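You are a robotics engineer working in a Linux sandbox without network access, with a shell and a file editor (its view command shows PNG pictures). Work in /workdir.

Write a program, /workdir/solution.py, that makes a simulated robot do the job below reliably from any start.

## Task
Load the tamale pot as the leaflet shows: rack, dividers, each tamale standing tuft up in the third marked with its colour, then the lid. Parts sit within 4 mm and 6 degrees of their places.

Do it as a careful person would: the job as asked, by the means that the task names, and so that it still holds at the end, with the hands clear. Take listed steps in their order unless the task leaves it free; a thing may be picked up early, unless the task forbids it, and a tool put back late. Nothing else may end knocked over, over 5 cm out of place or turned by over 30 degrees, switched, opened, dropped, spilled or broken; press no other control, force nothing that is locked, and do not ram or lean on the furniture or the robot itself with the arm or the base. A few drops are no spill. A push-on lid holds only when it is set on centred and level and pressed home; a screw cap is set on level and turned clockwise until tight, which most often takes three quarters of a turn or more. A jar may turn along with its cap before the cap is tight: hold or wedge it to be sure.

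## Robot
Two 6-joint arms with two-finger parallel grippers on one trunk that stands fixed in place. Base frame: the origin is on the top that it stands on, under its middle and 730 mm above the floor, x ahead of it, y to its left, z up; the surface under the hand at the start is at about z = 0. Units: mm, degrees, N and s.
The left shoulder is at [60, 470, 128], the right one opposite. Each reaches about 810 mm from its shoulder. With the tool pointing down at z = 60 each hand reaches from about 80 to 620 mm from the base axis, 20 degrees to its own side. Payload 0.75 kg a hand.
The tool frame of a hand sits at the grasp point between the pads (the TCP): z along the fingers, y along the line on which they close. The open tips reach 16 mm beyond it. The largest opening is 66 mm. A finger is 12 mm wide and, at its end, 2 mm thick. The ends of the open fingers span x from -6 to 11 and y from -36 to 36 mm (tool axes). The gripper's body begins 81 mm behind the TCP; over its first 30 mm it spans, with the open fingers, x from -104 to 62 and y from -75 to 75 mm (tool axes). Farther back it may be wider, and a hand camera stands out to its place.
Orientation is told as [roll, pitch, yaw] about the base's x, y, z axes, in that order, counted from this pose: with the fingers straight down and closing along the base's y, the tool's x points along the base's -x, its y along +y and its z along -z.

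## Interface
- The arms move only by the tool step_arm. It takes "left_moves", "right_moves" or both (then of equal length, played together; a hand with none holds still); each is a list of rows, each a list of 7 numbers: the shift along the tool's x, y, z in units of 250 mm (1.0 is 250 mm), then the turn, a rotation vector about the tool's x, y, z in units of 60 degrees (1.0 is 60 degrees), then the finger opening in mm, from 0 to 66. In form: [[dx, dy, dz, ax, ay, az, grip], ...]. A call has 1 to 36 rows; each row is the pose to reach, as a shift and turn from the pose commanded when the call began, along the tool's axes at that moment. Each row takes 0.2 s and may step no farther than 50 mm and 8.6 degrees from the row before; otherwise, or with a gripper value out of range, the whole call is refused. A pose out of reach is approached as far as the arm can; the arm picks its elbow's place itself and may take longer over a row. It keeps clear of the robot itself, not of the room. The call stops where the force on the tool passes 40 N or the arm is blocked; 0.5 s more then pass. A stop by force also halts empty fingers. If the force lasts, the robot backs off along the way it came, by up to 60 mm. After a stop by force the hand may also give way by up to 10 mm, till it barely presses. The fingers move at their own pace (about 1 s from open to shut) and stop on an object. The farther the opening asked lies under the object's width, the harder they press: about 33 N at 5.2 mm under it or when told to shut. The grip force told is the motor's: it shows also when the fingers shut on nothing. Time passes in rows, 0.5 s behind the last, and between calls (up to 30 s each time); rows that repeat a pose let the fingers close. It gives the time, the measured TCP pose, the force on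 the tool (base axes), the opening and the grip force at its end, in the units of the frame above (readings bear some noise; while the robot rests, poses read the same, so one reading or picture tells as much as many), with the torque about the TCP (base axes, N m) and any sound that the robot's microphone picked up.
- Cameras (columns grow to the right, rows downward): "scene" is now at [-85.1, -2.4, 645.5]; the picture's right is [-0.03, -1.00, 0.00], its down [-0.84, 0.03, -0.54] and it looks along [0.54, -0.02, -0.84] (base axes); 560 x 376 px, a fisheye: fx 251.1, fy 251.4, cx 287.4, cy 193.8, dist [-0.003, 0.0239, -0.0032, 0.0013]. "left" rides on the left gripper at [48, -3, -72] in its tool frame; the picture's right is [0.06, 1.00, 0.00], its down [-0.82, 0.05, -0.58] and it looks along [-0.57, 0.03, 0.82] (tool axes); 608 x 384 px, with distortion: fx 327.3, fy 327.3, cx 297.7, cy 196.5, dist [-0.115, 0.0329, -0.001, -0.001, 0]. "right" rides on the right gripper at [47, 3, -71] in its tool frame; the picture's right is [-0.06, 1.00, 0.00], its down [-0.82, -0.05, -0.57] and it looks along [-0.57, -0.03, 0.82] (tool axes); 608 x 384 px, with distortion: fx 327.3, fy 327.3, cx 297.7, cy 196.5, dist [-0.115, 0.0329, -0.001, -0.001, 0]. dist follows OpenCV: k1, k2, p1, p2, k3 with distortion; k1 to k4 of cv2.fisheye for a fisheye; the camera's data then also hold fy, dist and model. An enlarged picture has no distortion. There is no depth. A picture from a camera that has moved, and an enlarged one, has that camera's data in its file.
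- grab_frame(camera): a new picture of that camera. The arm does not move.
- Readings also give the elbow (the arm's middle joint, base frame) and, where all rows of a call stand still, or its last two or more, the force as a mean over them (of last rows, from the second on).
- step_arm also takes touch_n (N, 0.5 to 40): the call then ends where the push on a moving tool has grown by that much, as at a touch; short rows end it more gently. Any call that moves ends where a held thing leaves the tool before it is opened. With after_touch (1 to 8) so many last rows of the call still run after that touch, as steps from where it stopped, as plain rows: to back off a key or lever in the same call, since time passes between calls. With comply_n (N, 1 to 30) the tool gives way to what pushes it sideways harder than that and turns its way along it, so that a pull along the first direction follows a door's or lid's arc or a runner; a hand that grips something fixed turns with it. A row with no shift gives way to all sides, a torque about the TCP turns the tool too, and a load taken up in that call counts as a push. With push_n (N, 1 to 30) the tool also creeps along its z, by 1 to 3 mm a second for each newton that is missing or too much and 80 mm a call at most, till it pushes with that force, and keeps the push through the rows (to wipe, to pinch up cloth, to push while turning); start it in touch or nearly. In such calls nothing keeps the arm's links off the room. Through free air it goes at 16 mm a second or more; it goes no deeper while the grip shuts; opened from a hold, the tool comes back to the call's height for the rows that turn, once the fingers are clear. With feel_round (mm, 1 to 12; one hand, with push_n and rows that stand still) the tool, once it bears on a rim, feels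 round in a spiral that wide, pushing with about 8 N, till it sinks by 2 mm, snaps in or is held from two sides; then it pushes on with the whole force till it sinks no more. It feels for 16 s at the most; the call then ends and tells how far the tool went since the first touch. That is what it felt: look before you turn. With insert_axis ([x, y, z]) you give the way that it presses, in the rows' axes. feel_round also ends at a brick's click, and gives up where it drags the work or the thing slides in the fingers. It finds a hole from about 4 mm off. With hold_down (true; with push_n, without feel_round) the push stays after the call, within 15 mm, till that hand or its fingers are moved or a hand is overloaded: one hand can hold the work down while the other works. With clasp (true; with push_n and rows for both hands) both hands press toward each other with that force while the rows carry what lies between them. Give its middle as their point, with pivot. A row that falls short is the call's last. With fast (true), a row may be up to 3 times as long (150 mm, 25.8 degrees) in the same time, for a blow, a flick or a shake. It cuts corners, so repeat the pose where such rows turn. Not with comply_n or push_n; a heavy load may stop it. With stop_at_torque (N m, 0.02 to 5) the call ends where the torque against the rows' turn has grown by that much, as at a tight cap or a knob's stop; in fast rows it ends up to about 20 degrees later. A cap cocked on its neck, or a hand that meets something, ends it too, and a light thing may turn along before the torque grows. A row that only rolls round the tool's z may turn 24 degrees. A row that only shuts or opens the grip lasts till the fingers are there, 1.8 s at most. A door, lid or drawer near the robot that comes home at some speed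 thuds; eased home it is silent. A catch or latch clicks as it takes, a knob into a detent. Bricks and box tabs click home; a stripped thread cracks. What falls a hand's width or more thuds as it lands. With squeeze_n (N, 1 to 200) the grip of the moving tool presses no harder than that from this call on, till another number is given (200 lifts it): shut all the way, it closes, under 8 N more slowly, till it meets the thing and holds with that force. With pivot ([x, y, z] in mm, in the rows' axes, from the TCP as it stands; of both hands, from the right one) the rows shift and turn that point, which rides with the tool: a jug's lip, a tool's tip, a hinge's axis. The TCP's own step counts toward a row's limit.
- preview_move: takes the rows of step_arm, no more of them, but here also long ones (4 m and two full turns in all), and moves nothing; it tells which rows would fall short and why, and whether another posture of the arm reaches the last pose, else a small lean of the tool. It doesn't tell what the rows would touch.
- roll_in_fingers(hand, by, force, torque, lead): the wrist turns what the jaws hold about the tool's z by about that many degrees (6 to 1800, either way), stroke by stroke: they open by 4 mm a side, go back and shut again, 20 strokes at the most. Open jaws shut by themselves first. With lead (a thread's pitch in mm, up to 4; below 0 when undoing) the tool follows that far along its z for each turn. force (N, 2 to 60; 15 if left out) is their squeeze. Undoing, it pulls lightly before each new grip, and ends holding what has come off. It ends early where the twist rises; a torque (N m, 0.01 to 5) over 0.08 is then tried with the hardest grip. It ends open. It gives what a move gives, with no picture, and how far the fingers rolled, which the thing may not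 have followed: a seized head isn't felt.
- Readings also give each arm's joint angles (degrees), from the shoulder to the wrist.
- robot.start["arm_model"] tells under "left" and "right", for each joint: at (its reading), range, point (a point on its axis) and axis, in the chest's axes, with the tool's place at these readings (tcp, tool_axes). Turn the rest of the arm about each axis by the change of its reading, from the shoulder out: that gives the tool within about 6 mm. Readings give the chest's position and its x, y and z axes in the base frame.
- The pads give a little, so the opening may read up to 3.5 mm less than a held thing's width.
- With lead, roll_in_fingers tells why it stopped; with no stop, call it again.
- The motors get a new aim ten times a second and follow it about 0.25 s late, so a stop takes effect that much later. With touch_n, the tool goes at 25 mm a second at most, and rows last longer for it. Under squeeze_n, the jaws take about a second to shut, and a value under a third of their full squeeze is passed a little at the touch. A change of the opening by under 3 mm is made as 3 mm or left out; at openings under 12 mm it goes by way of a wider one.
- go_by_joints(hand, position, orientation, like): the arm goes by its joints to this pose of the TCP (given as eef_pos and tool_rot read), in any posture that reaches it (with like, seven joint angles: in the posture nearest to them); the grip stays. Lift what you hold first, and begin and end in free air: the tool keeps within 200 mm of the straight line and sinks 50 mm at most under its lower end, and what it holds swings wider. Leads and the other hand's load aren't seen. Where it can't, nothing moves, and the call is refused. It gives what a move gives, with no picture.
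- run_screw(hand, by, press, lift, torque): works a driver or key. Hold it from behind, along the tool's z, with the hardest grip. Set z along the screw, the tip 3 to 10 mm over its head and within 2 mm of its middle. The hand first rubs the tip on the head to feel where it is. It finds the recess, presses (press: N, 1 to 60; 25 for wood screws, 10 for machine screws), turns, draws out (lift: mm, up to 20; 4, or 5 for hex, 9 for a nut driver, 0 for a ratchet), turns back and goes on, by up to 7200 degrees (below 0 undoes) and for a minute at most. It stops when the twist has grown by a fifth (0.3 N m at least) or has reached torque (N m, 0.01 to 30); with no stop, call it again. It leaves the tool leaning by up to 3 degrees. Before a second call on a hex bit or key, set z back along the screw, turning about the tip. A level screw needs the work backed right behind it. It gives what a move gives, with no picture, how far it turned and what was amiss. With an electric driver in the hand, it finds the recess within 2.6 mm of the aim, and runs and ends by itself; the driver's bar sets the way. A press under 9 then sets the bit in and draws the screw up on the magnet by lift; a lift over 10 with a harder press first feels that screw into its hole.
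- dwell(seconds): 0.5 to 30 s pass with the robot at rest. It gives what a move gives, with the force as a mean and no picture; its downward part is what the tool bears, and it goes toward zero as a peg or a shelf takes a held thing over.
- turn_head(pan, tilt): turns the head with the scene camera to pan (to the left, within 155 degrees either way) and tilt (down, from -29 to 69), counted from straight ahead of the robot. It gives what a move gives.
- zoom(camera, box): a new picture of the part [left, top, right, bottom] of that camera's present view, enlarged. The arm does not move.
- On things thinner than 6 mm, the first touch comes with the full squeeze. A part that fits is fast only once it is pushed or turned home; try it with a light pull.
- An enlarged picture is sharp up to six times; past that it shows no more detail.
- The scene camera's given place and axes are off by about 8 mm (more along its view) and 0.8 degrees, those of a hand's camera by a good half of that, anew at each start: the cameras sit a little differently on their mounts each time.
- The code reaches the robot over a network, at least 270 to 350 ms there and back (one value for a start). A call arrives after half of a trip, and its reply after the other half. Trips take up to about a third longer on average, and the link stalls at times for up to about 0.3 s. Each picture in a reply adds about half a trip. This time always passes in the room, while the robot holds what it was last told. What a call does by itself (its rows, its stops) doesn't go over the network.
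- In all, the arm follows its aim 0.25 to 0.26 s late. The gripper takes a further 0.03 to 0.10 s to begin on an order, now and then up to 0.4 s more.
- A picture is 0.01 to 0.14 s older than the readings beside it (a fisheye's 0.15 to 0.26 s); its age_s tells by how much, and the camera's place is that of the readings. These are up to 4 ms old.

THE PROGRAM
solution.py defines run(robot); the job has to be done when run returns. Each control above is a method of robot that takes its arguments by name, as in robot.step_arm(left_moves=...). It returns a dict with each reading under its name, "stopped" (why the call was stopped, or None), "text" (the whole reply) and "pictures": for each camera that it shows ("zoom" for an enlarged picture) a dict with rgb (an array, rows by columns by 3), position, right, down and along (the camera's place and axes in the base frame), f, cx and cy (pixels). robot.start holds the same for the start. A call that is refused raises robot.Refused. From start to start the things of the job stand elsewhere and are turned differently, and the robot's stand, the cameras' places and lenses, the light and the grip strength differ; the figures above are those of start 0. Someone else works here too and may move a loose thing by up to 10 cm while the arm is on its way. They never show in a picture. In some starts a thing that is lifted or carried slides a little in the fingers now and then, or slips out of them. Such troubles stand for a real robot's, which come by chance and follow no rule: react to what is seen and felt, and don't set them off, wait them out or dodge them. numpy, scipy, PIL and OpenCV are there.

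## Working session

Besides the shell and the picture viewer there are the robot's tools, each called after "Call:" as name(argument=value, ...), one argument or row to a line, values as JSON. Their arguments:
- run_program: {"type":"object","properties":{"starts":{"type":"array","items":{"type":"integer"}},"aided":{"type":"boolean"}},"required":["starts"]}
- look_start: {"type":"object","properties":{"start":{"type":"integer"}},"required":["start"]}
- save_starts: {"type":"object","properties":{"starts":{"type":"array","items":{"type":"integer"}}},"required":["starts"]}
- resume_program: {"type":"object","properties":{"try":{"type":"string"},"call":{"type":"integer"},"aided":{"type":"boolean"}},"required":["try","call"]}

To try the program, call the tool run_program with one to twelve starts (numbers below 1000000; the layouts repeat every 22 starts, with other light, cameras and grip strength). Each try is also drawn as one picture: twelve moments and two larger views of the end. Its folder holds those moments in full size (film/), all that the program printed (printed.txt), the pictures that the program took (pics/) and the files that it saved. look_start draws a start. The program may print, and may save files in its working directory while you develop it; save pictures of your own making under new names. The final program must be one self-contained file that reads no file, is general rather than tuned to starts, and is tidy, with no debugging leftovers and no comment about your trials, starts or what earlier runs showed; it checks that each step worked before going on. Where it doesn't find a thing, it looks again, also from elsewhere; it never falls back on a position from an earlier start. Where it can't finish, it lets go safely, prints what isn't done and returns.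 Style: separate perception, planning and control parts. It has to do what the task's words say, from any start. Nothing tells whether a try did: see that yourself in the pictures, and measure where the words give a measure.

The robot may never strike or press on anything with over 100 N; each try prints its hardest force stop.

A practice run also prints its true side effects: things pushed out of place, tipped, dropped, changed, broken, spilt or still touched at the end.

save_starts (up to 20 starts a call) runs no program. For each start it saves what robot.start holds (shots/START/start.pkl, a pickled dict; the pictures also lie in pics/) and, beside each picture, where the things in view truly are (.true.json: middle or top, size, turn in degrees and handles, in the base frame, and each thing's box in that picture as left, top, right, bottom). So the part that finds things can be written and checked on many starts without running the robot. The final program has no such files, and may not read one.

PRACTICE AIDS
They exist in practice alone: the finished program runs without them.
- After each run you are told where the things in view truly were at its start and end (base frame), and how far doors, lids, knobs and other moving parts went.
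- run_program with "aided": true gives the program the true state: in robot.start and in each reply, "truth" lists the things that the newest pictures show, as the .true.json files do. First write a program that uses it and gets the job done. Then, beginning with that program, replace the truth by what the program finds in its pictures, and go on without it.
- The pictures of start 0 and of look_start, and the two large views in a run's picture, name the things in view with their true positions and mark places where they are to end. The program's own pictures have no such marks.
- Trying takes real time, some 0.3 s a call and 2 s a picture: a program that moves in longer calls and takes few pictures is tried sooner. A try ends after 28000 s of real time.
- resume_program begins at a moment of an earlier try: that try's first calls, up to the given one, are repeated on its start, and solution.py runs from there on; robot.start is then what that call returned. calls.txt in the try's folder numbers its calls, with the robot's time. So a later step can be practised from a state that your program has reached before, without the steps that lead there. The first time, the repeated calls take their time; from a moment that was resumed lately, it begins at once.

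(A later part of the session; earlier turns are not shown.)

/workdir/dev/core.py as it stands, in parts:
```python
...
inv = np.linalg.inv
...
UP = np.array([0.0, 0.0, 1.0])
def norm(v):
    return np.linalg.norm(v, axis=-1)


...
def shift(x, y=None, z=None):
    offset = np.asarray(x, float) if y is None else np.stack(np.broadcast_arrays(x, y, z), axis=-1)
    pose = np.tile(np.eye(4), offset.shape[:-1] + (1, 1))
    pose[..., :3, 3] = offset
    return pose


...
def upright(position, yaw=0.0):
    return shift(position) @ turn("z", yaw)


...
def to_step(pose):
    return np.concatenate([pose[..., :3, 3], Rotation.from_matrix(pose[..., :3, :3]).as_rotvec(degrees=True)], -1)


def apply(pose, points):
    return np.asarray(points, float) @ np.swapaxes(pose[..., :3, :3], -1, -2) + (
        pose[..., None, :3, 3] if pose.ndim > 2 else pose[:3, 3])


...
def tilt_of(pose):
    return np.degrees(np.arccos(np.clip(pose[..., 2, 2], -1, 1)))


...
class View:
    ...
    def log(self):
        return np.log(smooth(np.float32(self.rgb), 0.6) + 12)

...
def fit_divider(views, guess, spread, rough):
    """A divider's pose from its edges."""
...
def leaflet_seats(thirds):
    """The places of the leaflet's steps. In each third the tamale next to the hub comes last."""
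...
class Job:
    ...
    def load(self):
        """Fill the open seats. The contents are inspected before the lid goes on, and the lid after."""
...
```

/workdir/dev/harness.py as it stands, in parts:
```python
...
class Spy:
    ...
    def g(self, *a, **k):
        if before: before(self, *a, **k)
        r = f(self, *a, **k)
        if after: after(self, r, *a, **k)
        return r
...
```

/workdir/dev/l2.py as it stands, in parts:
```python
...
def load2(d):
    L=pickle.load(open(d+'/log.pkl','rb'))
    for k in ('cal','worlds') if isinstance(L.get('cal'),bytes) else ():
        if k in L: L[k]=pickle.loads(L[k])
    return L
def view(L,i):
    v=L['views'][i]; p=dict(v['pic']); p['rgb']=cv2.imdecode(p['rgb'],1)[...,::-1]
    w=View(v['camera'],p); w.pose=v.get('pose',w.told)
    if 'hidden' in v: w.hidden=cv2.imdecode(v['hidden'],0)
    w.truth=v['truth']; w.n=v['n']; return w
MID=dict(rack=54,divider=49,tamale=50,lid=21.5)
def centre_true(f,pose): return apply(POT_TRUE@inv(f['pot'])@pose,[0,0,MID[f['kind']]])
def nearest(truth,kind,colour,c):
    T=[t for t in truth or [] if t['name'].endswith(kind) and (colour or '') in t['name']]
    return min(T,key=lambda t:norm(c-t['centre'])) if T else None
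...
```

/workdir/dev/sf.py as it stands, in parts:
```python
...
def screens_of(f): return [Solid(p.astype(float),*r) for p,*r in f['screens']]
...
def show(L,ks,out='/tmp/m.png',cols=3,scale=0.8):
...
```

```bash
cd /workdir && cat src/20_view.py src/26_parts.py
```

```text
# ======================================================================================
# Perception: pictures, and fitting a model to them
# ======================================================================================

# Ranges of hue and of saturation, each as: begins, is full from, is full to, ends.
DYES = {"pink": ((-40, -30, -4, 3), (0.3, 0.45, 0.85, 1.1)),
        "red": ((-4, 2, 14, 20), (0.5, 0.68, 1.0, 1.1)),
        "green": ((70, 82, 135, 150), (0.25, 0.45, 1.0, 1.1))}
HUSKS = {"pink": ((2, 10, 25, 31), (0.12, 0.25, 0.6, 0.72)),
         "red": ((16, 21, 30, 35), (0.5, 0.62, 0.9, 1.1)),
         "green": ((42, 49, 75, 90), (0.25, 0.42, 0.85, 1.1))}
STRAW = ((26, 33, 56, 66), (0.15, 0.25, 0.65, 0.8))
WOOD = ((20, 27, 46, 54), (0.2, 0.32, 0.75, 0.9))


def told_pose(picture):
    axes = np.column_stack([picture["right"], picture["down"], picture["along"]])
    return make_pose(Rotation.from_matrix(axes).as_matrix(), picture["position"])


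recent = lru_cache(maxsize=4)    # images derived from a picture are large, so only the latest are kept


class View:
    """A picture with its lens and the pose of its camera (x right, y down, z ahead)."""

    def __init__(self, camera, picture):
        self.camera, self.pose, self.told = camera, told_pose(picture), told_pose(picture)
        self.rgb = picture["rgb"]
        self.size = np.array(self.rgb.shape[1::-1])
        self.focal = np.array([picture["f"], picture.get("fy", picture["f"])])
        self.centre = np.array([picture["cx"], picture["cy"]])
        self.lens, self.dist = picture.get("model"), picture.get("dist")
        self.hidden, self.screens = np.zeros(self.rgb.shape[:2], np.uint8), []

    def hide(self, points):
        """Leave out what lies behind the outline of some points."""
        outline = cv2.convexHull(self.project(points).round().astype(np.int32))
        cv2.fillConvexPoly(self.hidden, outline, 1)
        cv2.polylines(self.hidden, [outline], True, 1, 9)

    def paint(self, image, middles, radii, value):
        """Fill the outlines of spheres in an image of this picture's size."""
        for middle, radius in zip(middles, radii):
            cv2.circle(image, self.project(middle).round().astype(int), int(min(radius * self.scale(middle), 1e3)), value, -1)

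    @property
    @recent
    def hsv(self):
        return cv2.split(cv2.cvtColor(smooth(np.float32(self.rgb), 0.7) + 1, cv2.COLOR_RGB2HSV))

    @property
    @recent
    def log(self):
        return np.log(smooth(np.float32(self.rgb), 0.6) + 12)

    @lru_cache(maxsize=8)
    def tinted(self, hues, saturations):
        """How well every pixel fits a range of hues and one of saturations, both with soft ends."""
        hue, saturation, value = self.hsv
        hue = hue - np.float32(360) * (hue > hues[0] + 360)
        return within(hue, *hues) * within(saturation, *saturations) * ramp(value, 10, 22)

    def dye(self, colour):
        """How well every pixel fits a pot mark or a tamale's band."""
        return self.tinted(*DYES[colour])

    def project(self, points):
        """Pixels of points in the base frame; far off the picture for what lies behind the camera."""
        x, y, z = np.moveaxis((points - place_of(self.pose)) @ self.pose[:3, :3], -1, 0)
        if self.lens == "fisheye":
            r = np.hypot(x, y) + 1e-9
            angle = np.arctan2(r, z)
            scale = angle * np.polyval([*self.dist[::-1], 1], angle ** 2) / r
            x, y = x * scale, y * scale
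        else:
            x, y = x / np.maximum(z, 1e-3), y / np.maximum(z, 1e-3)
            if self.lens is not None:
                k1, k2, p1, p2, k3 = self.dist
                r2 = np.minimum(x * x + y * y, 4.0)
                scale = np.polyval([k3, k2, k1, 1], r2)
                x, y = (x * scale + 2 * p1 * x * y + p2 * (r2 + 2 * x * x),
                        y * scale + 2 * p2 * x * y + p1 * (r2 + 2 * y * y))
        return np.clip(np.stack([x, y], -1) * self.focal + self.centre, -1e4, 1e4)

    def shows(self, pixels, border=1):
        return ((pixels >= border) & (pixels <= self.size - 1 - border)).all(-1) & (sample(self.hidden, pixels) == 0)

    def sees(self, points):
        """Whether points lie in the picture and none of the screening solids stands before them."""
        seen = self.shows(self.project(points), 3)
        if self.screens and seen.any():
            steps = np.arange(2.0, min(norm(points - place_of(self.pose)).min(), 130.0), 3.0)
            rays = points[seen, None] + steps[:, None] * self.towards(points[seen])[:, None]
            seen[seen] = clearance(self.screens, rays, np.zeros(len(steps)), 1.0) >= 1.0
        return seen

    def towards(self, points):
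        return unit(place_of(self.pose) - points)

    def scale(self, point):
        """Pixels to the millimetre at a point."""
        across = unit(np.cross(self.towards(point), self.pose[:3, 1]))
        return norm(self.project(point + across) - self.project(point))


def sample(image, pixels, outside=0.0):
    """Interpolated values of an image at an array of pixel positions."""
    flat = pixels.reshape(-1, 2).astype(np.float32)
    padded = np.resize(flat, (-(-max(len(flat), 1) // 1024), 1024, 2))
    values = cv2.remap(image, padded, None, cv2.INTER_LINEAR, borderValue=(outside,) * 4)
    return values.reshape(-1, *image.shape[2:])[:len(flat)].reshape(pixels.shape[:-1] + image.shape[2:])


def smooth(image, sigma):
    return cv2.GaussianBlur(image, (0, 0), sigma)


def ramp(value, low, high):
    return np.clip((value - low) / (high - low), 0, 1)


def within(value, begins, full_from, full_to, ends):
    return ramp(value, begins, full_from) * ramp(value, ends, full_to)


def evidence(view, image, poses, points):
    """For each pose, the mean of an image at the model's points."""
    return sample(image, view.project(apply(poses, points))).mean(-1)


def ranked(found, least):
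    """Of pairs of a score and a find, the finds that pass a least score, the best first."""
    return [find for score, find in sorted(found, key=lambda entry: -entry[0]) if score > least]


class Plan:
    """A square in the xy plane of a frame, cut into cells, onto which pictures are laid for searching."""

    def __init__(self, frame, half, cell):
        self.frame, self.cell = frame, cell
        self.axis = cell * np.arange(-int(half / cell), int(half / cell) + 1)
        self.points = apply(frame, grid(self.axis, self.axis, [0])).reshape(len(self.axis), -1, 3)

    def lay(self, view, image, height=0.0):
        return sample(image, view.project(self.points + height * self.frame[:3, 2]))

    def gather(self, layer, offsets):
        """For each cell, the mean of a layer at the given offsets from it."""
        steps = np.round(offsets[:, :2] / self.cell).astype(int)
        half = np.abs(steps).max()
        kernel = np.zeros((2 * half + 1,) * 2, np.float32)
        np.add.at(kernel, tuple((steps + half).T), 1 / len(steps))
        return cv2.filter2D(layer.astype(np.float32), -1, kernel, borderType=cv2.BORDER_CONSTANT)

    def best(self, score, radius):
        """The highest score within a radius of the middle, and the frame shifted to that cell."""
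        score = np.where(np.hypot(self.axis[:, None], self.axis) <= radius, score, -np.inf)
        i, j = np.unravel_index(score.argmax(), score.shape)
        return score[i, j], self.frame @ shift(self.axis[i], self.axis[j], 0)


@dataclass
class Matches:
    """Model points, the pixels where they were seen, and the directions in which that was measured."""
    view: View
    points: np.ndarray
    pixels: np.ndarray
    normals: np.ndarray
    sought: int

    def only(self, keep):
        return Matches(self.view, self.points[keep], self.pixels[keep], self.normals[keep], self.sought)

    def misses(self, pose):
        return ((self.view.project(apply(pose, self.points)) - self.pixels) * self.normals).sum(-1)


def match_edges(view, pose, image, points, along, outward, reach, least, signed=True, twin=None):
    """Look across a model's edges for the place where the image falls off outwards.

    `along` and `outward` are directions at the points, `reach` is in pixels and `least` is the
    smallest slope that counts. Unless `signed`, a rise counts like a fall. `twin` is the way to a
    second edge that runs close beside a straight one.
    """
    pixels, ahead, beyond = (view.project(apply(pose, points + d)) for d in (0, 0.3 * along, 0.3 * outward))
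    normals = unit(ahead - pixels)[:, ::-1] * [1, -1]
    normals *= np.sign(((beyond - pixels) * normals).sum(-1))[:, None]
    steps = np.arange(-reach - 1, reach + 1.1, 0.5)
    profile = sample(image, pixels[:, None] + steps[:, None] * normals[:, None])
    slope = -ndimage.gaussian_filter1d(profile, 2.0, axis=1, order=1, mode="nearest") * 2
    if not signed:
        slope = norm(slope) if slope.ndim == 3 else np.abs(slope)
    if twin is not None:
        apart = ((view.project(apply(pose, points + twin)) - pixels) * normals).sum(-1).mean()
        slope = slope + 0.8 * ndimage.shift(slope, (0, -2 * apart), order=1, mode="nearest")
    at = (slope * (1 - 0.4 * (steps / steps[-1]) ** 2))[:, 1:-1].argmax(1) + 1
    before, top, after = (slope[np.arange(len(at)), at + k] for k in (-1, 0, 1))
    bend = np.minimum(before - 2 * top + after, -1e-6)
    offset = steps[at] + 0.25 * (before - after) / bend
    found = pixels + offset[:, None] * normals
    seen = view.sees(apply(pose, points))
    keep = (top > least) & (np.abs(offset - steps[at]) < 1) & view.shows(found, 3) & seen
    return Matches(view, points, found, normals, seen.sum()).only(keep)


@dataclass
class Fit:
    """A fitted pose, how many matches support it, and their share of all that were sought."""
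    pose: np.ndarray
    information: np.ndarray
    support: int = 0
    share: float = 0.0


def fit_pose(views, match, guess, spread, about, rough):
    """Fit a pose to pictures; `match(view, pose, reach)` gives a list of Matches.

    `spread` tells how far the guess may be off along its own axes and in turns about the model's
    point `about`. The search for matches begins `rough` mm wide and narrows down.
    """
    prior = np.diag(1 / np.array(spread, float) ** 2)
    before, after = guess @ shift(about), shift(-np.array(about))
    scales = [view.scale(place_of(before)) for view in views]
    step = np.zeros(6)
    for width in rough * np.array([1.0, 0.8, 0.55, 0.35, 0.2, 0.1]):
        reaches = [max(width * scale, 3.0) for scale in scales]
        found = [(m, reach) for view, reach in zip(views, reaches) for m in match(view, before @ from_step(step) @ after, reach)]
        sought, found = sum(m.sought for m, _ in found), [(m, reach) for m, reach in found if len(m.points)]
        if not found:
            return Fit(guess, prior)
        widths = np.concatenate([np.full(len(m.points), reach) for m, reach in found])
        for narrowing in (1.0, 0.5, 0.3, 0.2):
            poses = before @ from_step(step + 0.01 * np.eye(7, 6, -1)) @ after
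            misses = np.concatenate([m.misses(poses) for m, _ in found], axis=1)
            misses, slopes, tolerance = misses[0], (misses[1:] - misses[0]) / 0.01, narrowing * widths
            weighted = slopes / (1 + (misses / tolerance) ** 2) ** 1.5 / tolerance ** 2
            information = weighted @ slopes.T + prior
            step = step - np.linalg.solve(information, weighted @ misses + prior @ step)
    support = int((np.abs(misses) < 0.5 * widths).sum())
    return Fit(before @ from_step(step) @ after, information, support, support / sought)


# ======================================================================================
# Perception: the rack, the dividers and the lid
# ======================================================================================

HOLES = np.concatenate([polar(radius, third + 60 + HOLE_SPAN / count * (np.arange(count) - (count - 1) / 2), HOLE_LEVEL)
                        for third in THIRDS for radius, count in HOLE_RINGS])


def greyness(view):
    red, _, blue = np.moveaxis(view.log, -1, 0)
    return ramp(view.hsv[1], 0.42, 0.3) * ramp(red - blue, -0.14, -0.06) * ramp(view.hsv[2], 35, 60)


def hole_layer(view, plan):
    """How much darker than its surroundings each cell of the rack's deck is."""
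    bright = plan.lay(view, view.log[..., 1].copy(), HOLE_LEVEL)
    disc = cv2.getStructuringElement(cv2.MORPH_ELLIPSE, (2 * int(4.5 / plan.cell) + 1,) * 2)
    dark = np.minimum(cv2.morphologyEx(bright, cv2.MORPH_BLACKHAT, disc), 0.5)
    return smooth(dark, 1.4 / plan.cell) - smooth(dark, 3.5 / plan.cell)


def find_rack(view, guess, radius, yaws):
    """Search for the rack's pattern of holes, in the plane of its deck. Gives a score and a rough pose."""
    plan = Plan(guess, radius + RACK_RADIUS, 1.0)
    layer = smooth(hole_layer(view, plan), 1.0)
    found = [(*plan.best(plan.gather(layer, apply(turn("z", yaw), HOLES)), radius), yaw) for yaw in yaws]
    score, pose, yaw = max(found, key=lambda entry: entry[0])
    return score, pose @ turn("z", yaw)


def fit_rack(views, guess, spread, rough):
    """The rack's pose from the middles of its holes."""

    def match(view, pose, reach):
        plan = Plan(pose, RACK_RADIUS, 0.5)
        layer, radius = hole_layer(view, plan), min(reach / view.scale(place_of(pose)) + 0.5, 6.0)
        offsets = grid(*[np.arange(-6, 6.1, 0.25)] * 2, [0])
        near = HOLES[:, None] + offsets[norm(offsets) <= radius]
        values = sample(layer, (near[..., 1::-1] - plan.axis[0]) / plan.cell)
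        found = near[np.arange(len(HOLES)), values.argmax(1)]
        keep = (values.max(1) > 0.05) & (norm(found - HOLES) < radius - 0.3)
        pixels = view.project(apply(pose, found))
        seen = view.shows(pixels, 6) & view.sees(apply(pose, HOLES + 4 * UP))
        return [Matches(view, HOLES, pixels, np.tile(way, (len(HOLES), 1)), seen.sum()).only(keep & seen) for way in np.eye(2)]

    return fit_pose(views, match, guess, spread, (0, 0, RACK_DECK), rough)


def find_lid(view, guess, radius):
    """Search for a grey disc with a dark knob. Gives a score and a rough pose."""
    plan, angles = Plan(guess, radius + LID_RADIUS, 2.0), np.arange(0, 360, 6)
    grey, bright = greyness(view), view.log[..., 1].copy()
    disc = np.mean([plan.gather(plan.lay(view, grey, z), polar(r, angles)) for r, z in ((45, 17), (65, 13), (85, 10))], 0)
    knob = plan.lay(view, bright, (KNOB_LOW + LID_HEIGHT) / 2)
    around = plan.gather(knob, polar(34.0, angles)) - plan.gather(knob, polar(*grid([4, 8, 12], angles).T))
    return plan.best(disc * ramp(around, 0.2, 1.2), radius)


def fit_lid(views, guess, spread, rough):
    """The lid's pose from its rim and the outline of its knob."""

    def match(view, pose, reach):
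        near = bearing(place_of(inv(pose) @ view.pose))
        for (radius, height), angles, image in (
                (LID_RIM, np.arange(0, 360, 5.0), view.log),
                (KNOB_TOP, near + np.arange(110, 251, 10.0), -view.log[..., 1]),
                (KNOB_FOOT, near + np.r_[-90:-39:10.0, 40:91:10.0], -view.log[..., 1])):
            yield match_edges(view, pose, image, polar(radius, angles, height), polar(1.0, angles + 90),
                              polar(1.0, angles), reach, 0.04, image.ndim == 2)

    return fit_pose(views, match, guess, spread, (0, 0, KNOB_LOW), rough)


def divider_edges(lowest):
    """The top, the two ends and the foot of a divider: points, the direction along, the direction out."""
    half, ahead = DIVIDER_LENGTH / 2, np.array([1.0, 0, 0])
    across, heights = np.linspace(-half + 5, half - 5, 18), np.linspace(lowest + 6, DIVIDER_HEIGHT - 5, 18)
    return [(grid(across, [0], [DIVIDER_HEIGHT]), ahead, UP), (grid([-half], [0], heights), UP, -ahead),
            (grid([half], [0], heights), UP, ahead), (grid(across, [0], [0]), ahead, -UP)]


def find_dividers(view, board, near, radius):
    """Dividers that stand upright along the board's short side, each as (score, rough pose)."""
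    plan = Plan(upright([near[0], near[1], BOARD_TOP], yaw_of(board)), radius, 2.0)
    places = plan.points[beyond_board(board, plan.points) < -20]
    poses = upright(places[view.shows(view.project(places + DIVIDER_HEIGHT * UP))], yaw_of(board))
    slopes = np.concatenate([cv2.Sobel(smooth(view.log, 1.0), -1, *way, scale=1 / 8) for way in ((1, 0), (0, 1))], -1)
    scores = np.ones(len(poses))
    for points, along, _ in divider_edges(STAND_HEIGHT)[:3]:
        pixels = view.project(apply(poses, points))
        way = unit(pixels[:, -1] - pixels[:, 0])[:, None, None]
        down, right = sample(slopes[..., 3:].copy(), pixels), sample(slopes[..., :3].copy(), pixels)
        across, lengthwise = norm(down * way[..., 0] - right * way[..., 1]), norm(right * way[..., 0] + down * way[..., 1])
        scores = scores * ramp(across - 1.5 * lengthwise, 0.005, 0.05).mean(-1)
        poses, scores = poses[scores > 0.1], scores[scores > 0.1]
    face = grid(np.linspace(-34, 34, 8), [0], np.linspace(30, 90, 7))
    scores, found = np.cbrt(scores) * (0.6 + 0.4 * ramp(evidence(view, greyness(view), poses, face), 0.03, 0.2)), []
    while len(poses):
        found.append((scores.max(), poses[scores.argmax()]))
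        apart = (np.abs(apply(inv(found[-1][1]), place_of(poses))[:, :2]) > (DIVIDER_LENGTH, 30)).any(-1)
        poses, scores = poses[apart], scores[apart]
    return found


def fit_divider(views, guess, spread, rough):
    """A divider's pose from its edges."""

    def match(view, pose, reach):
        eye = place_of(inv(pose) @ view.pose)
        for points, along, outward in divider_edges(0):
            through = np.array([0, DIVIDER_THICKNESS * np.sign(eye[1]), 0])
            if (eye - points[0]) @ outward > 0:
                yield match_edges(view, pose, view.log, points - through / 2, along, outward, reach, 0.03, False, through)
            elif abs(eye[1]) > 25:
                yield match_edges(view, pose, view.log, points + through / 2, along, outward, reach, 0.02, False)

    return fit_pose(views, match, guess, spread, (0, 0, DIVIDER_HEIGHT - 15), rough)


def near_seat(view, kind, place):
    """Poses from which to seek a part that should be at a place in the pot but may sit askew."""
    if kind == "lid":
        score, pose = find_lid(view, shift(0, 0, LID_SKIRT / 2) @ place, 90)
        return [place, pose] if score > 0.6 else []
    if kind == "rack":
        return [place, *ranked([find_rack(view, shift(0, 0, height) @ place, 20, np.arange(0, 120, 3))
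                                for height in (0, RAIL_HEIGHT - RACK_DECK, POT_HEIGHT - RACK_DECK)], 0.03)]
    if kind == "divider":
        return shift(0, 0, np.arange(0, 91, 10)) @ place
    return [place, *(place @ turn("z", angle) @ shift(radius, 0, 0) @ turn("y", tilt)
                     for radius, tilt in ((8, 0), (0, 10), (0, 20)) for angle in range(0, 360, 60))]


# The least share and number of matches with which a part counts as seen.
SEEN = {"rack": (0.5, 20), "divider": (0.5, 8), "tamale": (0.38, 18), "lid": (0.5, 20)}


def fitter(part):
    return {"rack": fit_rack, "divider": fit_divider, "lid": fit_lid,
            "tamale": partial(fit_tamale, colour=part.colour)}[part.kind]


def fit_part(views, part, guesses, spread, rough, screens):
    """The pose near one of the guesses that the pictures bear out best, or None.

    `screens` are solids that may hide the part. A good fit from the first guess ends the search.
    """
    (share, support), fits = SEEN[part.kind], []
    for view in views:
        view.screens = screens
    for guess in guesses:
        fits.append(fitter(part)(views, guess, spread, rough))
        if fits[0].share > share + 0.12 and fits[0].support >= support:
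            break
    fits = [found for found in fits if found.share >= share and found.support >= support]
    return max(fits, key=lambda found: found.support * found.share).pose if fits else None
```

```bash
cd /workdir && cat dev/l2.py dev/sf.py && cat > dev/judge.py <<'EOF'
import sys, glob, pickle, numpy as np
sys.path.insert(0, '/workdir/dev')
from core import *
np.set_printoptions(suppress=True, linewidth=200, precision=1)
allerr = []
for pre in sys.argv[1:]:
  for d in sorted(glob.glob('/workdir/runs/%s*' % pre)):
    try: L = pickle.load(open(d + '/log.pkl', 'rb'))
    except Exception: continue
    V = [v for v in L['views'] if v['truth']]
    if not V: continue
    ex = [f for f in L['fits'] if f['caller'] == 'examine' and f['kind'] == 'tamale']
    if not ex: continue
    last = ex[-1]; T = {}
    for i in last['views']:
        for t in L['views'][i]['truth']: T[(t['name'], tuple(t['centre']))] = t
    T = list(T.values())
    pots = [t for v in V for t in v['truth'] if t['name'] == 'tamale pot' and v['n'] <= last['n']]
    p = pots[-1]; P = upright([*p['centre'][:2], 9], p['yaw'] + 90)
    seats = leaflet_seats(dict(pink=180, red=60, green=-60))
    errs = []
    for s in seats[1:-1]:
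        c = apply(P @ s.pose, [0, 0, 50])
        C = [t for t in T if t['name'] == s.name]
        if not C: errs.append(np.nan); continue
        t = min(C, key=lambda t: norm(c - t['centre']))
        errs.append(norm((c - t['centre'])[:2]))
    lid = [t for t in V[-1]['truth'] if 'lid' in t['name'] and 'pot' in t['name']]
    allerr.append(errs)
    print(d[-11:], 'pot', p['centre'][:2], p['yaw'], np.array(errs), 'lid', lid and np.array(lid[0]['centre']) - [*p['centre'][:2], 166])
a = np.array(allerr)[:, 3:].ravel(); print(np.nanpercentile(a, [50, 90, 97, 100]))
EOF
export OMP_NUM_THREADS=1; python3 dev/judge.py 021 022 023
```

```text
from lg import *
def load2(d):
    L=pickle.load(open(d+'/log.pkl','rb'))
    for k in ('cal','worlds') if isinstance(L.get('cal'),bytes) else ():
        if k in L: L[k]=pickle.loads(L[k])
    return L
def view(L,i):
    v=L['views'][i]; p=dict(v['pic']); p['rgb']=cv2.imdecode(p['rgb'],1)[...,::-1]
    w=View(v['camera'],p); w.pose=v.get('pose',w.told)
    if 'hidden' in v: w.hidden=cv2.imdecode(v['hidden'],0)
    w.truth=v['truth']; w.n=v['n']; return w
MID=dict(rack=54,divider=49,tamale=50,lid=21.5)
def centre_true(f,pose): return apply(POT_TRUE@inv(f['pot'])@pose,[0,0,MID[f['kind']]])
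def nearest(truth,kind,colour,c):
    T=[t for t in truth or [] if t['name'].endswith(kind) and (colour or '') in t['name']]
    return min(T,key=lambda t:norm(c-t['centre'])) if T else None
def unplain(W,L):
    P=lambda d: d and Part(d['kind'],d['pose'],d['colour'])
    cal=calib(L)
    w=World(fixed_solids([c.shoulder for c in cal.chains.values()]),W['pot'],W['thirds'],W['board'],list(W['stands']),[P(d) for d in W['loose']])
    w.seats=leaflet_seats(w.thirds)
    for s,d in zip(w.seats,W['seats']): s.part=P(d['part'])
    return w,{h:cal.true_chain(h) for h in HANDS}
def calib(L):
    s=L['start']; cal=Calibration({h:Chain(s['arm_model'][h],np.array(s['chest position'])) for h in HANDS},L['cal']['mounts'])
    cal.errors=L['cal']['errors']; cal.first_pot=L['cal']['first_pot']; return cal
# show fits: sf.py run fitindex...
from l2 import *
def screens_of(f): return [Solid(p.astype(float),*r) for p,*r in f['screens']]
def outline(v,kind,pose):
    if kind=='tamale':
        pts=[silhouette(v,pose,TAMALE_PROFILE,np.arange(0,100,2.))[0],polar(10.8,np.arange(0,360,15),100),polar(20.4,np.arange(0,360,10),38)]
    elif kind=='divider': pts=[e[0] for e in divider_edges(0)]
    elif kind=='lid': pts=[polar(95.,np.arange(0,360,4),8),polar(14.,np.arange(0,360,15),43)]
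    else: pts=[HOLES]
    return apply(pose,np.concatenate(pts))
def show(L,ks,out='/tmp/m.png',cols=3,scale=0.8):
    ims=[]
    for k in ks:
        f=L['fits'][k]
        for i in f['views']:
            v=view(L,i); im=v.rgb.astype(np.uint8).copy(); im[v.hidden>0]=im[v.hidden>0]*0.8
            for p in v.project(outline(v,f['kind'],f['pose'])): cv2.circle(im,tuple(int(x) for x in np.round(p)),1,(0,255,255),-1)
            cv2.putText(im,'%d v%d %s'%(k,i,f['caller']),(3,14),0,0.5,(255,255,0)); ims.append(im)
    mont(ims,cols,out,scale)
if __name__=='__main__':
    L=load2('/workdir/runs/'+sys.argv[1]); show(L,[int(k) for k in sys.argv[2:]])
021_start22 pot [332.0, -1.0] -90.0 [1.  0.6 1.4 1.  0.1 1.1 0.5 3.1 0.2 1.5 2.1 0.2] lid [0. 1. 0.]
021_start23 pot [332.0, -2.0] -90.0 [0.  1.4 0.6 0.1 1.  1.7 2.1 0.7 2.3 1.6 2.4 1. ] lid [0. 1. 0.]
021_start25 pot [332.0, -3.0] -90.0 [2.2 0.6 0.9 1.  0.1 1.7 1.7 1.5 2.4 0.9 2.3 2.2] lid [ 1. -1.  0.]
021_start26 pot [332.0, -2.0] -90.0 [1.  1.4 0.9 1.  1.  1.2 2.3 2.9 3.3 0.5 1.7 1.6] lid [1. 0. 0.]
021_start27 pot [331.0, -1.0] -90.0 [1.  1.4 0.9 3.  1.  1.4 3.3 2.7 0.2 1.4 1.9 1.3] lid [1. 0. 0.]
021_start30 pot [332.0, -2.0] -90.0 [ 0.   0.6  1.4  1.   0.1  0.4  1.8  2.7 42.6  0.9  2.3  2.2] lid [  88.  292. -135.]
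021_start41 pot [332.0, -2.0] -90.0 [0.  2.7 0.9 2.  0.1 1.9 1.4 1.7 1.  0.9 3.4 1.2] lid [1. 0. 0.]
021_start43 pot [332.0, -2.0] -90.0 [1.  2.3 1.4 1.4 1.  1.6 3.2 0.9 1.6 0.7 2.4 2.2] lid [0. 0. 0.]
022_start22 pot [332.0, -2.0] -90.0 [0.  1.4 0.9 2.  1.4 1.7 1.3 2.3 2.4 1.4 2.3 1.6] lid [-1.  1.  0.]
022_start30 pot [332.0, -2.0] -90.0 [1.4 0.9 1.7 2.  1.  1.1 1.7 3.  3.8 1.8 1.5 1.2] lid [0. 0. 0.]
022_start42 pot [332.0, -2.0] -90.0 [0.  0.6 0.6 1.  0.1 0.6 2.1 1.6 0.2 3.1 3.3 1. ] lid [-1.  0.  0.]
022_start44 pot [332.0, -2.0] -90.0 [2.  0.6 1.4 1.  1.5 1.6 0.7 1.7 0.2 1.4 1.8 1. ] lid [0. 0. 0.]
022_start56 pot [332.0, -2.0] -90.0 [2.2 2.4 3.  0.1 2.  1.2 1.5 0.9 1.  1.4 1.3 0.2] lid [0. 1. 0.]
022_start57 pot [332.0, -2.0] -90.0 [2.2 0.6 0.9 1.  1.  1.6 2.4 3.  2.4 0.5 0.5 0.8] lid [1. 1. 0.]
022_start61 pot [332.0, -2.0] -90.0 [1.4 1.4 0.6 1.4 1.  1.1 1.9 2.6 1.  0.9 2.7 1.2] lid [1. 0. 0.]
023_start29 pot [332.0, -2.0] -90.0 [1.  1.4 0.6 1.  1.  0.4 1.7 1.6 0.2 1.6 1.5 1.6] lid [0. 0. 0.]
023_start53 pot [333.0, -2.0] -90.0 [1.4 1.4 2.  1.4 2.  2.8 2.4 1.8 2.2 1.9 3.8 0.2] lid [2. 0. 0.]
023_start62 pot [332.0, -2.0] -90.0 [2.  1.7 2.3 1.5 1.  2.1 2.1 1.6 1.6 1.6 2.3 1.6] lid [1. 0. 0.]
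023_start63 pot [332.0, -2.0] -90.0 [1.  0.6 1.4 1.4 1.  1.2 2.4 1.4 2.2 1.6 2.3 0.2] lid [1. 0. 0.]
023_start64 pot [332.0, -2.0] -90.0 [1.  0.6 0.6 2.2 1.  2.8 2.4 1.6 0.2 0.5 1.3 1.6] lid [0. 0. 0.]
023_start65 pot [332.0, -2.0] -90.0 [0.  1.4 1.4 0.1 2.  2.1 1.  1.4 1.  1.6 1.5 1. ] lid [2. 0. 0.]
023_start66 pot [332.0, -1.0] -90.0 [1.4 0.9 1.4 1.  1.  1.9 4.2 1.8 2.4 0.7 1.4 1. ] lid [ 0. -1.  0.]
023_start67 pot [335.0, -2.0] -90.0 [1.4 0.6 1.4 1.  1.  1.9 1.3 2.6 2.1 0.9 0.7 1.3] lid [1. 1. 0.]
[ 1.5  2.6  3.3 42.6]
```

```bash
cd /workdir/dev && export OMP_NUM_THREADS=1 && python3 sf.py 023_start67 11 && cat > /tmp/t1.py <<'EOF'
import sys; sys.path.insert(0,'/workdir/dev')
from sf import *
L=load2('/workdir/runs/023_start67'); f=L['fits'][11]
V=[view(L,i) for i in f['views']]
for v in V: v.screens=screens_of(f)
tool=L['views'][f['views'][0]]['tool']; g=f['guess']
for name,way in (('down',-UP),('tool',tool[:3,2]),):
  for d in (0,6,9,12,15,18,24):
    r=fit_divider(V,shift(d*way)@g,f['spread'],7)
    c=centre_true(f,r.pose); t=nearest(V[1].truth,'divider',None,c)
    print(name,d,r.support,round(r.share,2),c-t['centre'],to_step(inv(g)@r.pose))
print(tool[:3,2], g[:3,0])
EOF
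python3 /tmp/t1.py
```

```text
down 0 15 0.25 [-2.91 -7.24 14.6 ] [-0.65 -1.34 -3.5  -2.    0.17  0.09]
down 6 18 0.29 [-4.85 -8.31 10.88] [-1.76  1.42 -7.24 -0.13 -0.76  0.01]
down 9 37 0.52 [-2.36 -5.21 -1.27] [  1.18   1.43 -19.4    0.59   0.38   0.01]
down 12 65 0.96 [-0.23  0.36 -0.32] [  6.52   2.2  -18.46   0.39   1.01  -0.63]
down 15 61 0.9 [ 1.19  0.46 -1.76] [  7.33   1.14 -19.9    0.53   0.99  -0.51]
down 18 62 0.91 [ 1.21  0.46 -1.8 ] [  7.33   1.11 -19.94   0.52   1.    -0.51]
down 24 34 0.49 [-3.65 -7.86 -1.63] [ -2.1    1.13 -19.74   0.48   0.77  -0.15]
tool 0 15 0.25 [-2.91 -7.24 14.6 ] [-0.65 -1.34 -3.5  -2.    0.17  0.09]
tool 6 35 0.56 [-0.68  0.39 11.87] [ 6.22  2.95 -6.26  0.8   1.17 -0.94]
tool 9 64 0.94 [-0.36  0.36 -0.16] [  6.41   2.31 -18.3    0.39   1.06  -0.7 ]
tool 12 63 0.93 [-0.37  0.36 -0.12] [  6.42   2.34 -18.25   0.41   1.05  -0.73]
tool 15 61 0.9 [ 1.2   0.47 -1.77] [  7.3    1.13 -19.9    0.53   1.05  -0.53]
tool 18 62 0.91 [ 1.23  0.48 -1.83] [  7.31   1.09 -19.96   0.51   1.06  -0.52]
tool 24 61 0.9 [ 1.32  0.51 -1.97] [  7.34   0.98 -20.11   0.45   1.11  -0.47]
[ 0.29  0.5  -0.82] [0.5  0.86 0.  ]
```

View /tmp/m.png

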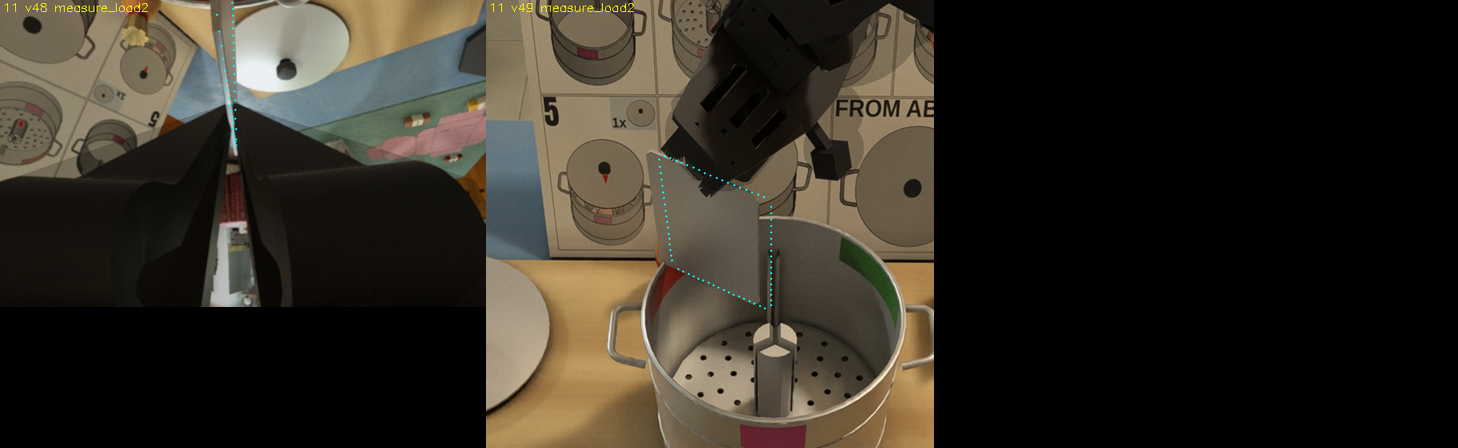

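```bash
cd /workdir && cat > /tmp/t2.py <<'EOF'
import sys,glob; sys.path.insert(0,'/workdir/dev')
from sf import *
for d in sorted(glob.glob('/workdir/runs/0[12]*')):
    try: L=load2(d)
    except Exception: continue
    if 'fits' not in L: continue
    for k,f in enumerate(L['fits']):
        if not str(f.get('caller')).startswith('measure_load'): continue
        tool=L['views'][f['views'][0]].get('tool')
        if tool is None: continue
        m=apply(f['pose'],[0,0,MID[f['kind']]])
        # displacement of the pinch point in the tool frame
        pinch=apply(tool,[0,0,10.]); moved=apply(f['pose']@inv(f['guess']),pinch)-pinch
        rot=tool[:3,:3].T@to_step(f['pose']@inv(f['guess']))[3:]
        if norm(moved)>6 or norm(rot)>7: print(d[-11:],k,f['kind'],f['ok'],round(f['share'],2),'in tool',tool[:3,:3].T@moved,'rot',rot,'lean %.0f'%(180-tilt_of(tool)))
EOF
export OMP_NUM_THREADS=1; python3 /tmp/t2.py 2>&1 | tail -40; grep -l 'left the tool\|has slipped' runs/0[12]*/debug.txt | while read f; do echo $f; grep -B12 'left the tool; the commanded pose is now the measured one\]' $f | grep 'TAKE\|grip 0\|stopped' | cut -c1-130; done | tail -60
```

```text
/015_start3 17 divider False 1.0 in tool [-0.22 -1.17 -0.23] rot [ -0.56 -23.53  -0.41] lean 35
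/015_start3 26 divider False 0.75 in tool [ 5.3  -1.41  6.89] rot [  0.21 -24.72   1.22] lean 35
/015_start4 26 divider False 0.86 in tool [ 5.   -1.84  4.81] rot [ -0.63 -22.9   -0.07] lean 40
/015_start4 35 divider False 1.0 in tool [-1.28 -0.97  7.9 ] rot [-0.37 -0.08  0.07] lean 5
/015_start4 44 tamale True 0.66 in tool [-1.9  -0.4   5.69] rot [-1.36  1.03  0.82] lean 30
/015_start4 92 tamale True 0.63 in tool [-2.56 -0.81  7.15] rot [-0.71  3.59  0.44] lean 30
/015_start5 17 divider False 1.0 in tool [ 5.77 -0.97  6.58] rot [  0.48 -12.61   1.1 ] lean 40
/015_start5 26 divider False 1.0 in tool [ 0.   -0.02  0.01] rot [ -0.11 -23.82  -0.24] lean 34
/015_start5 35 divider False 0.92 in tool [-3.42 -0.54  7.89] rot [-0.23  1.8   0.39] lean 5
/015_start5 76 tamale True 0.6 in tool [-1.83 -0.72  5.98] rot [-1.29  1.67  0.28] lean 14
/015_start5 100 tamale True 0.64 in tool [-2.01 -0.02  6.51] rot [-0.92  1.27  0.42] lean 25
019_start12 11 divider True 0.92 in tool [-2.16  0.12  7.21] rot [ 0.24  0.5  -0.72] lean 35
019_start12 35 tamale True 0.64 in tool [-2.3  -0.49  6.48] rot [-0.84  0.29  0.6 ] lean 35
/019_start6 11 divider True 0.94 in tool [ 2.7  -0.55 19.72] rot [-0.55  1.15 -0.43] lean 40
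/019_start7 93 tamale True 0.43 in tool [-4.23 -2.45 -7.81] rot [2.52 6.52 2.02] lean 45
/019_start7 96 tamale False 0.29 in tool [ 1.75 -3.45  4.87] rot [  0.63 -18.92   1.36] lean 36
/019_start7 97 tamale False 0.29 in tool [ 0.5  -4.03  3.95] rot [  1.38 -21.12   1.92] lean 36
/019_start7 98 tamale True 0.53 in tool [ 5.91  0.99 10.59] rot [ -4.29 -10.28  -3.68] lean 52
/019_start8 61 tamale True 0.68 in tool [ 2.53 -0.64  5.67] rot [ 1.83 -5.49 -0.49] lean 15
021_start22 19 divider True 0.99 in tool [10.1  -0.12  8.75] rot [ 0.17 -3.16 -0.11] lean 5
021_start22 75 tamale True 0.71 in tool [ 8.16 -0.02  8.4 ] rot [-0.27 -3.85  0.4 ] lean 50
021_start25 25 divider True 0.92 in tool [0.69 1.63 7.49] rot [ 0.45  0.92 -0.43] lean 5
021_start25 57 tamale True 0.75 in tool [2.67 0.68 8.51] rot [-1.58  0.43  0.74] lean 25
021_start25 74 tamale True 0.69 in tool [-0.    0.67  7.49] rot [ 0.74 -0.86 -0.2 ] lean 15
021_start41 19 divider True 0.85 in tool [-9.31  0.7   3.02] rot [ 0.   -0.32 -0.78] lean 5
021_start43 27 tamale True 0.6 in tool [-3.67 -2.85  3.93] rot [-1.33  1.39  0.91] lean 34
022_start29 65 tamale True 0.44 in tool [-2.28  0.84  1.47] rot [  0.34 -12.29   0.42] lean 44
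022_start29 66 tamale True 0.39 in tool [-4.74 -0.68  5.27] rot [-0.28 -7.76 -0.47] lean 57
022_start56 47 tamale True 0.62 in tool [ 3.97 -2.58  9.17] rot [-1.63 -0.31  0.94] lean 30
022_start56 62 tamale True 0.6 in tool [3.27 0.12 6.4 ] rot [ 1.24 -0.34 -0.33] lean 15
022_start57 23 tamale True 0.59 in tool [ 5.31 -2.2   6.57] rot [ 0.44 -4.94 -0.25] lean 29
022_start57 51 tamale True 0.72 in tool [-3.35  1.24  5.65] rot [-0.01 -4.06  0.35] lean 0
022_start61 62 tamale True 0.82 in tool [-1.12  0.86  6.01] rot [ 0.36  0.24 -0.36] lean 44
023_start53 12 divider True 0.89 in tool [4.89 0.44 4.11] rot [-0.13  0.83 -0.07] lean 40
023_start62 19 divider True 0.86 in tool [-6.81  2.21  3.7 ] rot [ 0.32  0.16 -0.19] lean 5
023_start63 47 tamale True 0.64 in tool [-1.82 -0.88  6.19] rot [ 0.72  1.05 -0.42] lean 30
023_start64 15 divider True 0.83 in tool [ 3.93 -0.1  15.62] rot [-1.42 -0.93  0.84] lean 35
023_start66 39 tamale True 0.65 in tool [ 1.92 -0.8   5.67] rot [-0.33 -0.54  0.09] lean 14
023_start67 11 divider True 0.52 in tool [12.11  0.35 15.55] rot [-0.33  0.94  0.54] lean 35
023_start67 106 tamale True 0.6 in tool [-2.33  0.71  5.74] rot [ 1.98  3.08 -1.13] lean 30
runs/019_start8/debug.txt
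#272 423s TAKE pink tamale right  cost 4.1 lean 15 [ 168. -319.    9.] -> [289.  -2.  38.]
#280 437s   grip 0 {'squeeze_n': 6} width 18.4 force 5.6
   [call 283 stopped: stopped in row 6 (right hand): the held thing left the tool; the commanded pose is now the measured one]
runs/021_start22/debug.txt
#381 601s TAKE green tamale right  cost 4.1 lean 45 [ 309. -416.   20.] -> [ 450. -480.    0.]
#389 618s   grip 0 {'squeeze_n': 6} width 36.7 force 3.2
   [call 390 stopped: stopped in row 5 (right hand): the held thing left the tool; the commanded pose is now the measured one]
runs/021_start23/debug.txt
#414 612s TAKE pink tamale right  cost 5.1 lean 45 [ 370. -428.   16.] -> [ 450. -480.    0.]
#422 627s   grip 0 {'squeeze_n': 6} width 36.1 force 5.4
   [call 423 stopped: stopped in row 5 (right hand): the held thing left the tool; the commanded pose is now the measured one]
runs/021_start25/debug.txt
#168 249s TAKE divider right  cost 3.3 lean 5 [ 449. -178.    9.] -> [313. -48.  38.]
#176 262s   grip 0 {'squeeze_n': 30} width 1.0 force 28.5
   [call 177 stopped: stopped in row 6 (right hand): the held thing left the tool; the commanded pose is now the measured one]
runs/022_start22/debug.txt
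#457 718s TAKE green tamale right PULL cost 13.7 lean 90 [ 125. -337.   20.] -> [  75. -251.   20.]
#465 745s   grip 0 {'squeeze_n': 6} width 19.0 force 5.4
   [call 467 stopped: stopped in row 9 (right hand): the held thing left the tool; the commanded pose is now the measured one]
runs/022_start44/debug.txt
#389 581s TAKE green tamale right  cost 4.1 lean 45 [ 309. -417.   20.] -> [ 430. -480.    0.]
#397 598s   grip 0 {'squeeze_n': 6} width 36.1 force 6.0
   [call 400 stopped: stopped in row 6 (right hand): the held thing left the tool; the commanded pose is now the measured one]
runs/022_start56/debug.txt
#492 737s TAKE lid left  cost 4.5 lean 15 [419. 286.  11.] -> [334.  -5. 144.]
#502 757s   grip 0 {'squeeze_n': 30} width 28.8 force 30.5
   [call 503 stopped: stopped in row 6 (left hand): the held thing left the tool; the commanded pose is now the measured one]
runs/022_start59/debug.txt
#165 246s TAKE divider right  cost 3.3 lean 5 [ 448. -172.    9.] -> [310. -43.  38.]
#173 259s   grip 0 {'squeeze_n': 30} width 0.9 force 31.8
   [call 176 stopped: stopped in row 6 (right hand): the held thing left the tool; the commanded pose is now the measured one]
runs/023_start67/debug.txt
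#238 372s TAKE pink tamale right  cost 5.7 lean 30 [ 255. -339.   10.] -> [283.  32.  38.]
#247 387s   grip 0 {'squeeze_n': 6} width 18.8 force 4.4
   [call 250 stopped: stopped in row 7 (right hand): the held thing left the tool; the commanded pose is now the measured one]
```

```bash
cd /workdir/dev && export OMP_NUM_THREADS=1 && python3 - <<'EOF'
from sf import *
L=load2('/workdir/runs/023_start53'); show(L,[61,62,65],'/tmp/a.png')
L=load2('/workdir/runs/023_start64'); show(L,[67,64,65],'/tmp/b.png')
cv2.imwrite('/tmp/m.png',np.vstack([cv2.imread('/tmp/a.png'),cv2.imread('/tmp/b.png')]))
EOF
cat ../src/24_tamale.py
```

```text
# ======================================================================================
# Perception: the board and the tamales
# ======================================================================================

def find_board(view, pot):
    """The board's pose, with x along its short side, from the edges of the wood under the pot."""
    wood, half = smooth(view.tinted(*WOOD), 0.8), np.array(BOARD_SIZE) / 2
    sides = [(turn("z", angle), half[k % 2], half[1 - k % 2]) for k, angle in enumerate((0, 90, 180, 270))]
    points = np.concatenate([apply(side, grid([out], np.linspace(-run + 10, run - 10, 40), [0])) for side, out, run in sides])
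    outward = np.repeat([side[:3, 0] for side, _, _ in sides], 40, axis=0)
    plan = Plan(shift(place_of(pot)), 600, 6.0)
    layer, found = plan.lay(view, wood), []
    for yaw in np.arange(-90, 90, 3):
        inner, outer = (plan.gather(layer, apply(turn("z", yaw), points + 12 * sign * outward)) for sign in (-1, 1))
        found.append((*plan.best(inner - outer, 200), yaw))
    _, place, yaw = max(found, key=lambda entry: entry[0])
    return fit_pose([view], lambda view, pose, reach: [
        match_edges(view, pose, wood, points, np.cross(UP, outward), outward, reach, 0.05)],
        place @ turn("z", yaw), [10, 10, 0.01, 0.01, 0.01, 3], (0, 0, 0), 15).pose


def beyond_board(board, places):
    """How far places lie outside the board's outline; negative on the board."""
    return (np.abs(apply(inv(board), places)[..., :2]) - np.array(BOARD_SIZE) / 2).max(-1)


def beyond_table(places):
    """How far places lie outside that part of the table which the arms reach."""
    return (np.abs(places[..., :2] - np.mean(TABLE, 1)) - np.ptp(TABLE, axis=1) / 2).max(-1)


def ground(board, places):
    return BOARD_TOP * (beyond_board(board, places) < 0)


def tamale_tints(view, colour):
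    """How well every pixel fits the bands and the husk of a tamale, from 0 to 255."""
    dye = smooth(cv2.dilate(view.dye(colour), np.ones((3, 3))), 0.8)
    return np.uint8(255 * dye), np.uint8(255 * view.tinted(*HUSKS[colour]))


def facing(view, poses):
    """Poses of a round thing, turned about its axis so that x points towards the camera."""
    axis = poses[..., :3, 2]
    side = unit(np.cross(axis, place_of(view.pose) - place_of(poses)))
    return make_pose(np.stack([np.cross(side, axis), side, axis], -1), place_of(poses))


def tamale_radius(height):
    return np.interp(height, *TAMALE_PROFILE.T)


def tamale_rings(heights, half, count):
    height, angle = grid(heights, np.linspace(-half, half, count)).T
    return polar(tamale_radius(height), angle, height)


def tamale_score(view, poses, dye, husk, pot):
    """How well two bands and the husk between them show where these poses would have them."""
    poses, eye = facing(view, poses), place_of(inv(pot) @ view.pose)

    def shown(image, points):
        points = apply(poses, points)
        pixels = view.project(points)
        seen = view.shows(pixels) & past_pot(apply(inv(pot), points), eye)
        return (sample(image, pixels) / 255 * seen).sum(-1) / np.maximum(seen.sum(-1), 0.7 * seen.shape[-1])

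    waist, neck = (shown(dye, polar(radius, np.linspace(-75, 75, 9), (low + high) / 2)) for low, high, radius in TAMALE_BANDS)
    from_side = ramp((view.towards(place_of(poses)) * poses[..., :3, 0]).sum(-1), 0.3, 0.55)
    stray = from_side * shown(dye, tamale_rings([24, 53, 94], 55, 4))
    return np.cbrt(waist * (0.1 + 0.9 * neck) * shown(husk, tamale_rings([50, 58, 66], 55, 4))) * np.maximum(1 - 2 * stray, 0)


def resting_poses(board, places):
    """Tamales that stand, or lie in any direction, with their lower band over the given places."""
    band = np.mean(TAMALE_BANDS[0][:2])
    lying = turn("z", np.arange(0, 360, 12)) @ shift(-band, 0, TAMALE_RADIUS) @ turn("y", 90)
    floors = shift(places[:, 0], places[:, 1], ground(board, places))
    return (floors[:, None] @ np.concatenate([[np.eye(4)], lying])).reshape(-1, 4, 4)


def silhouette(view, pose, profile, heights):
    """Points on both outlines of a round thing, with the directions along and out of them."""
    eye = place_of(inv(pose) @ view.pose)
    radius = np.interp(heights, *profile.T)
    flare = (np.interp(heights + 1, *profile.T) - np.interp(heights - 1, *profile.T)) / 2
    cosine = (radius + flare * (eye[2] - heights)) / max(norm(eye[:2]), 1.0)
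    heights, radius, flare, cosine = (np.tile(a[np.abs(cosine) < 0.85], 2) for a in (heights, radius, flare, cosine))
    angle = bearing(eye) + np.degrees(np.arccos(cosine)) * np.repeat([-1, 1], len(cosine) // 2)
    points, outward = polar(radius, angle, heights), unit(polar(1.0, angle, -flare))
    return points, unit(np.cross(outward, eye - points)), outward


def fit_tamale(views, guess, spread, rough, colour):
    """A tamale's pose from its outline and the edges of its bands."""

    def match(view, pose, reach):
        eye = place_of(inv(pose) @ view.pose)
        signal = dye_signal(view, colour) / (view.rgb @ np.float32([1, 1, 1]) / 3 + 20)
        for (low, high, radius), sign in itertools.product(TAMALE_BANDS, (-1, 1)):
            angles = bearing(eye) + np.linspace(-65, 65, int(0.7 * radius))
            m = match_edges(view, pose, signal, polar(radius, angles, high if sign > 0 else low), polar(1.0, angles + 90),
                            np.tile(sign * UP, (len(angles), 1)), reach, 0.015)
            yield m.only(sample(view.dye(colour), m.pixels - 2 * m.normals) > 0.25)
        if unit(eye - TAMALE_HEIGHT * UP)[2] > 0.3:
            angles, blur = np.arange(0, 360, 20.0), 1.5 * view.scale(apply(pose, TAMALE_HEIGHT * UP))
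            m = match_edges(view, pose, smooth(view.rgb @ np.float32([0.7, 0.7, -0.8]), blur), polar(TUFT_TOP[0], angles, TUFT_TOP[1]),
                            polar(1.0, angles + 90), polar(1.0, angles), reach + blur, 4 / (blur + 1))
            yield m.only(sample(view.tinted(*STRAW), m.pixels - 2 * blur * m.normals) > 0.4)
        heights = np.r_[8:34:3, 45:75:2.5, 85:98:3]
        yield match_edges(view, pose, view.log, *silhouette(view, pose, TAMALE_PROFILE, heights), reach, 0.04, False)

    return fit_pose(views, match, guess, spread, (0, 0, 50), rough)


def resting_spread(pose):
    return [6, 6, 0.6, 0.3, 0.3, 0.1] if tilt_of(pose) < 45 else [0.6, 6, 6, 8, 1.5, 0.1]


def apart(poses, other):
    """Whether tamales in these poses could be there beside another one."""
    return norm(place_of((poses - other) @ shift(0, 0, 40))) > 30


def best_tamales(views, colour, poses, pot, spread, known, most):
    """Of many poses, those that the pictures bear out best, apart from the known tamales of this colour.

    Each comes as a pair of its merit and the fitted pose.
    """
    tints = [tamale_tints(view, colour) for view in views]
    found, fresh, heights = [], known, np.arange(0, TAMALE_HEIGHT, 3)
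    while len(found) < most:
        for pose in fresh:
            poses = poses[apart(poses, pose)]
            for view, (dye, _) in zip(views, tints):
                view.paint(dye, apply(pose, polar(0.0, 0, heights)), tamale_radius(heights) + 3, 0)
        scores = np.array([tamale_score(view, poses, *tint, pot) for view, tint in zip(views, tints)])
        keep = scores.max(0) > 0.5
        if not keep.any():
            break
        poses, scores = poses[keep], scores[:, keep]
        merits = (np.maximum(scores - 0.25, 0) ** 2).sum(0)
        best = merits.argmax()
        witnesses = [views[k] for k in np.argsort(-scores[:, best])[:2] if scores[k, best] > 0.5]
        fresh = [fit_tamale(witnesses, poses[best], spread(poses[best]), 4, colour).pose]
        found.append((merits[best], fresh[0]))
    return found


def likely_rests(views, colour, pot, board):
    """Poses on the board or the table in which some picture seems to show a tamale of a colour."""
    plan, poses = Plan(shift(300, 0, 33), 700, 3.0), []
    allowed = (norm((plan.points - place_of(pot))[..., :2]) > POT_OUTER + 12) & (beyond_table(plan.points) < 0)
    band = polar(TAMALE_BANDS[0][2], np.array([-50, 0, 50]), np.mean(TAMALE_BANDS[0][:2]))
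    for view in views:
        dye, husk = tamale_tints(view, colour)
        likely = plan.lay(view, dye * (cv2.dilate(husk, np.ones((13, 13))) > 127)) > 127
        places = plan.points[ndimage.maximum_filter(likely, 19) & allowed]
        for batch in np.array_split(places, 1 + len(places) // 400):
            some = resting_poses(board, batch)
            some = some[evidence(view, dye, facing(view, some), band) > 63]
            poses.append(some[tamale_score(view, some, dye, husk, pot) > 0.5])
    return np.concatenate(poses)
```

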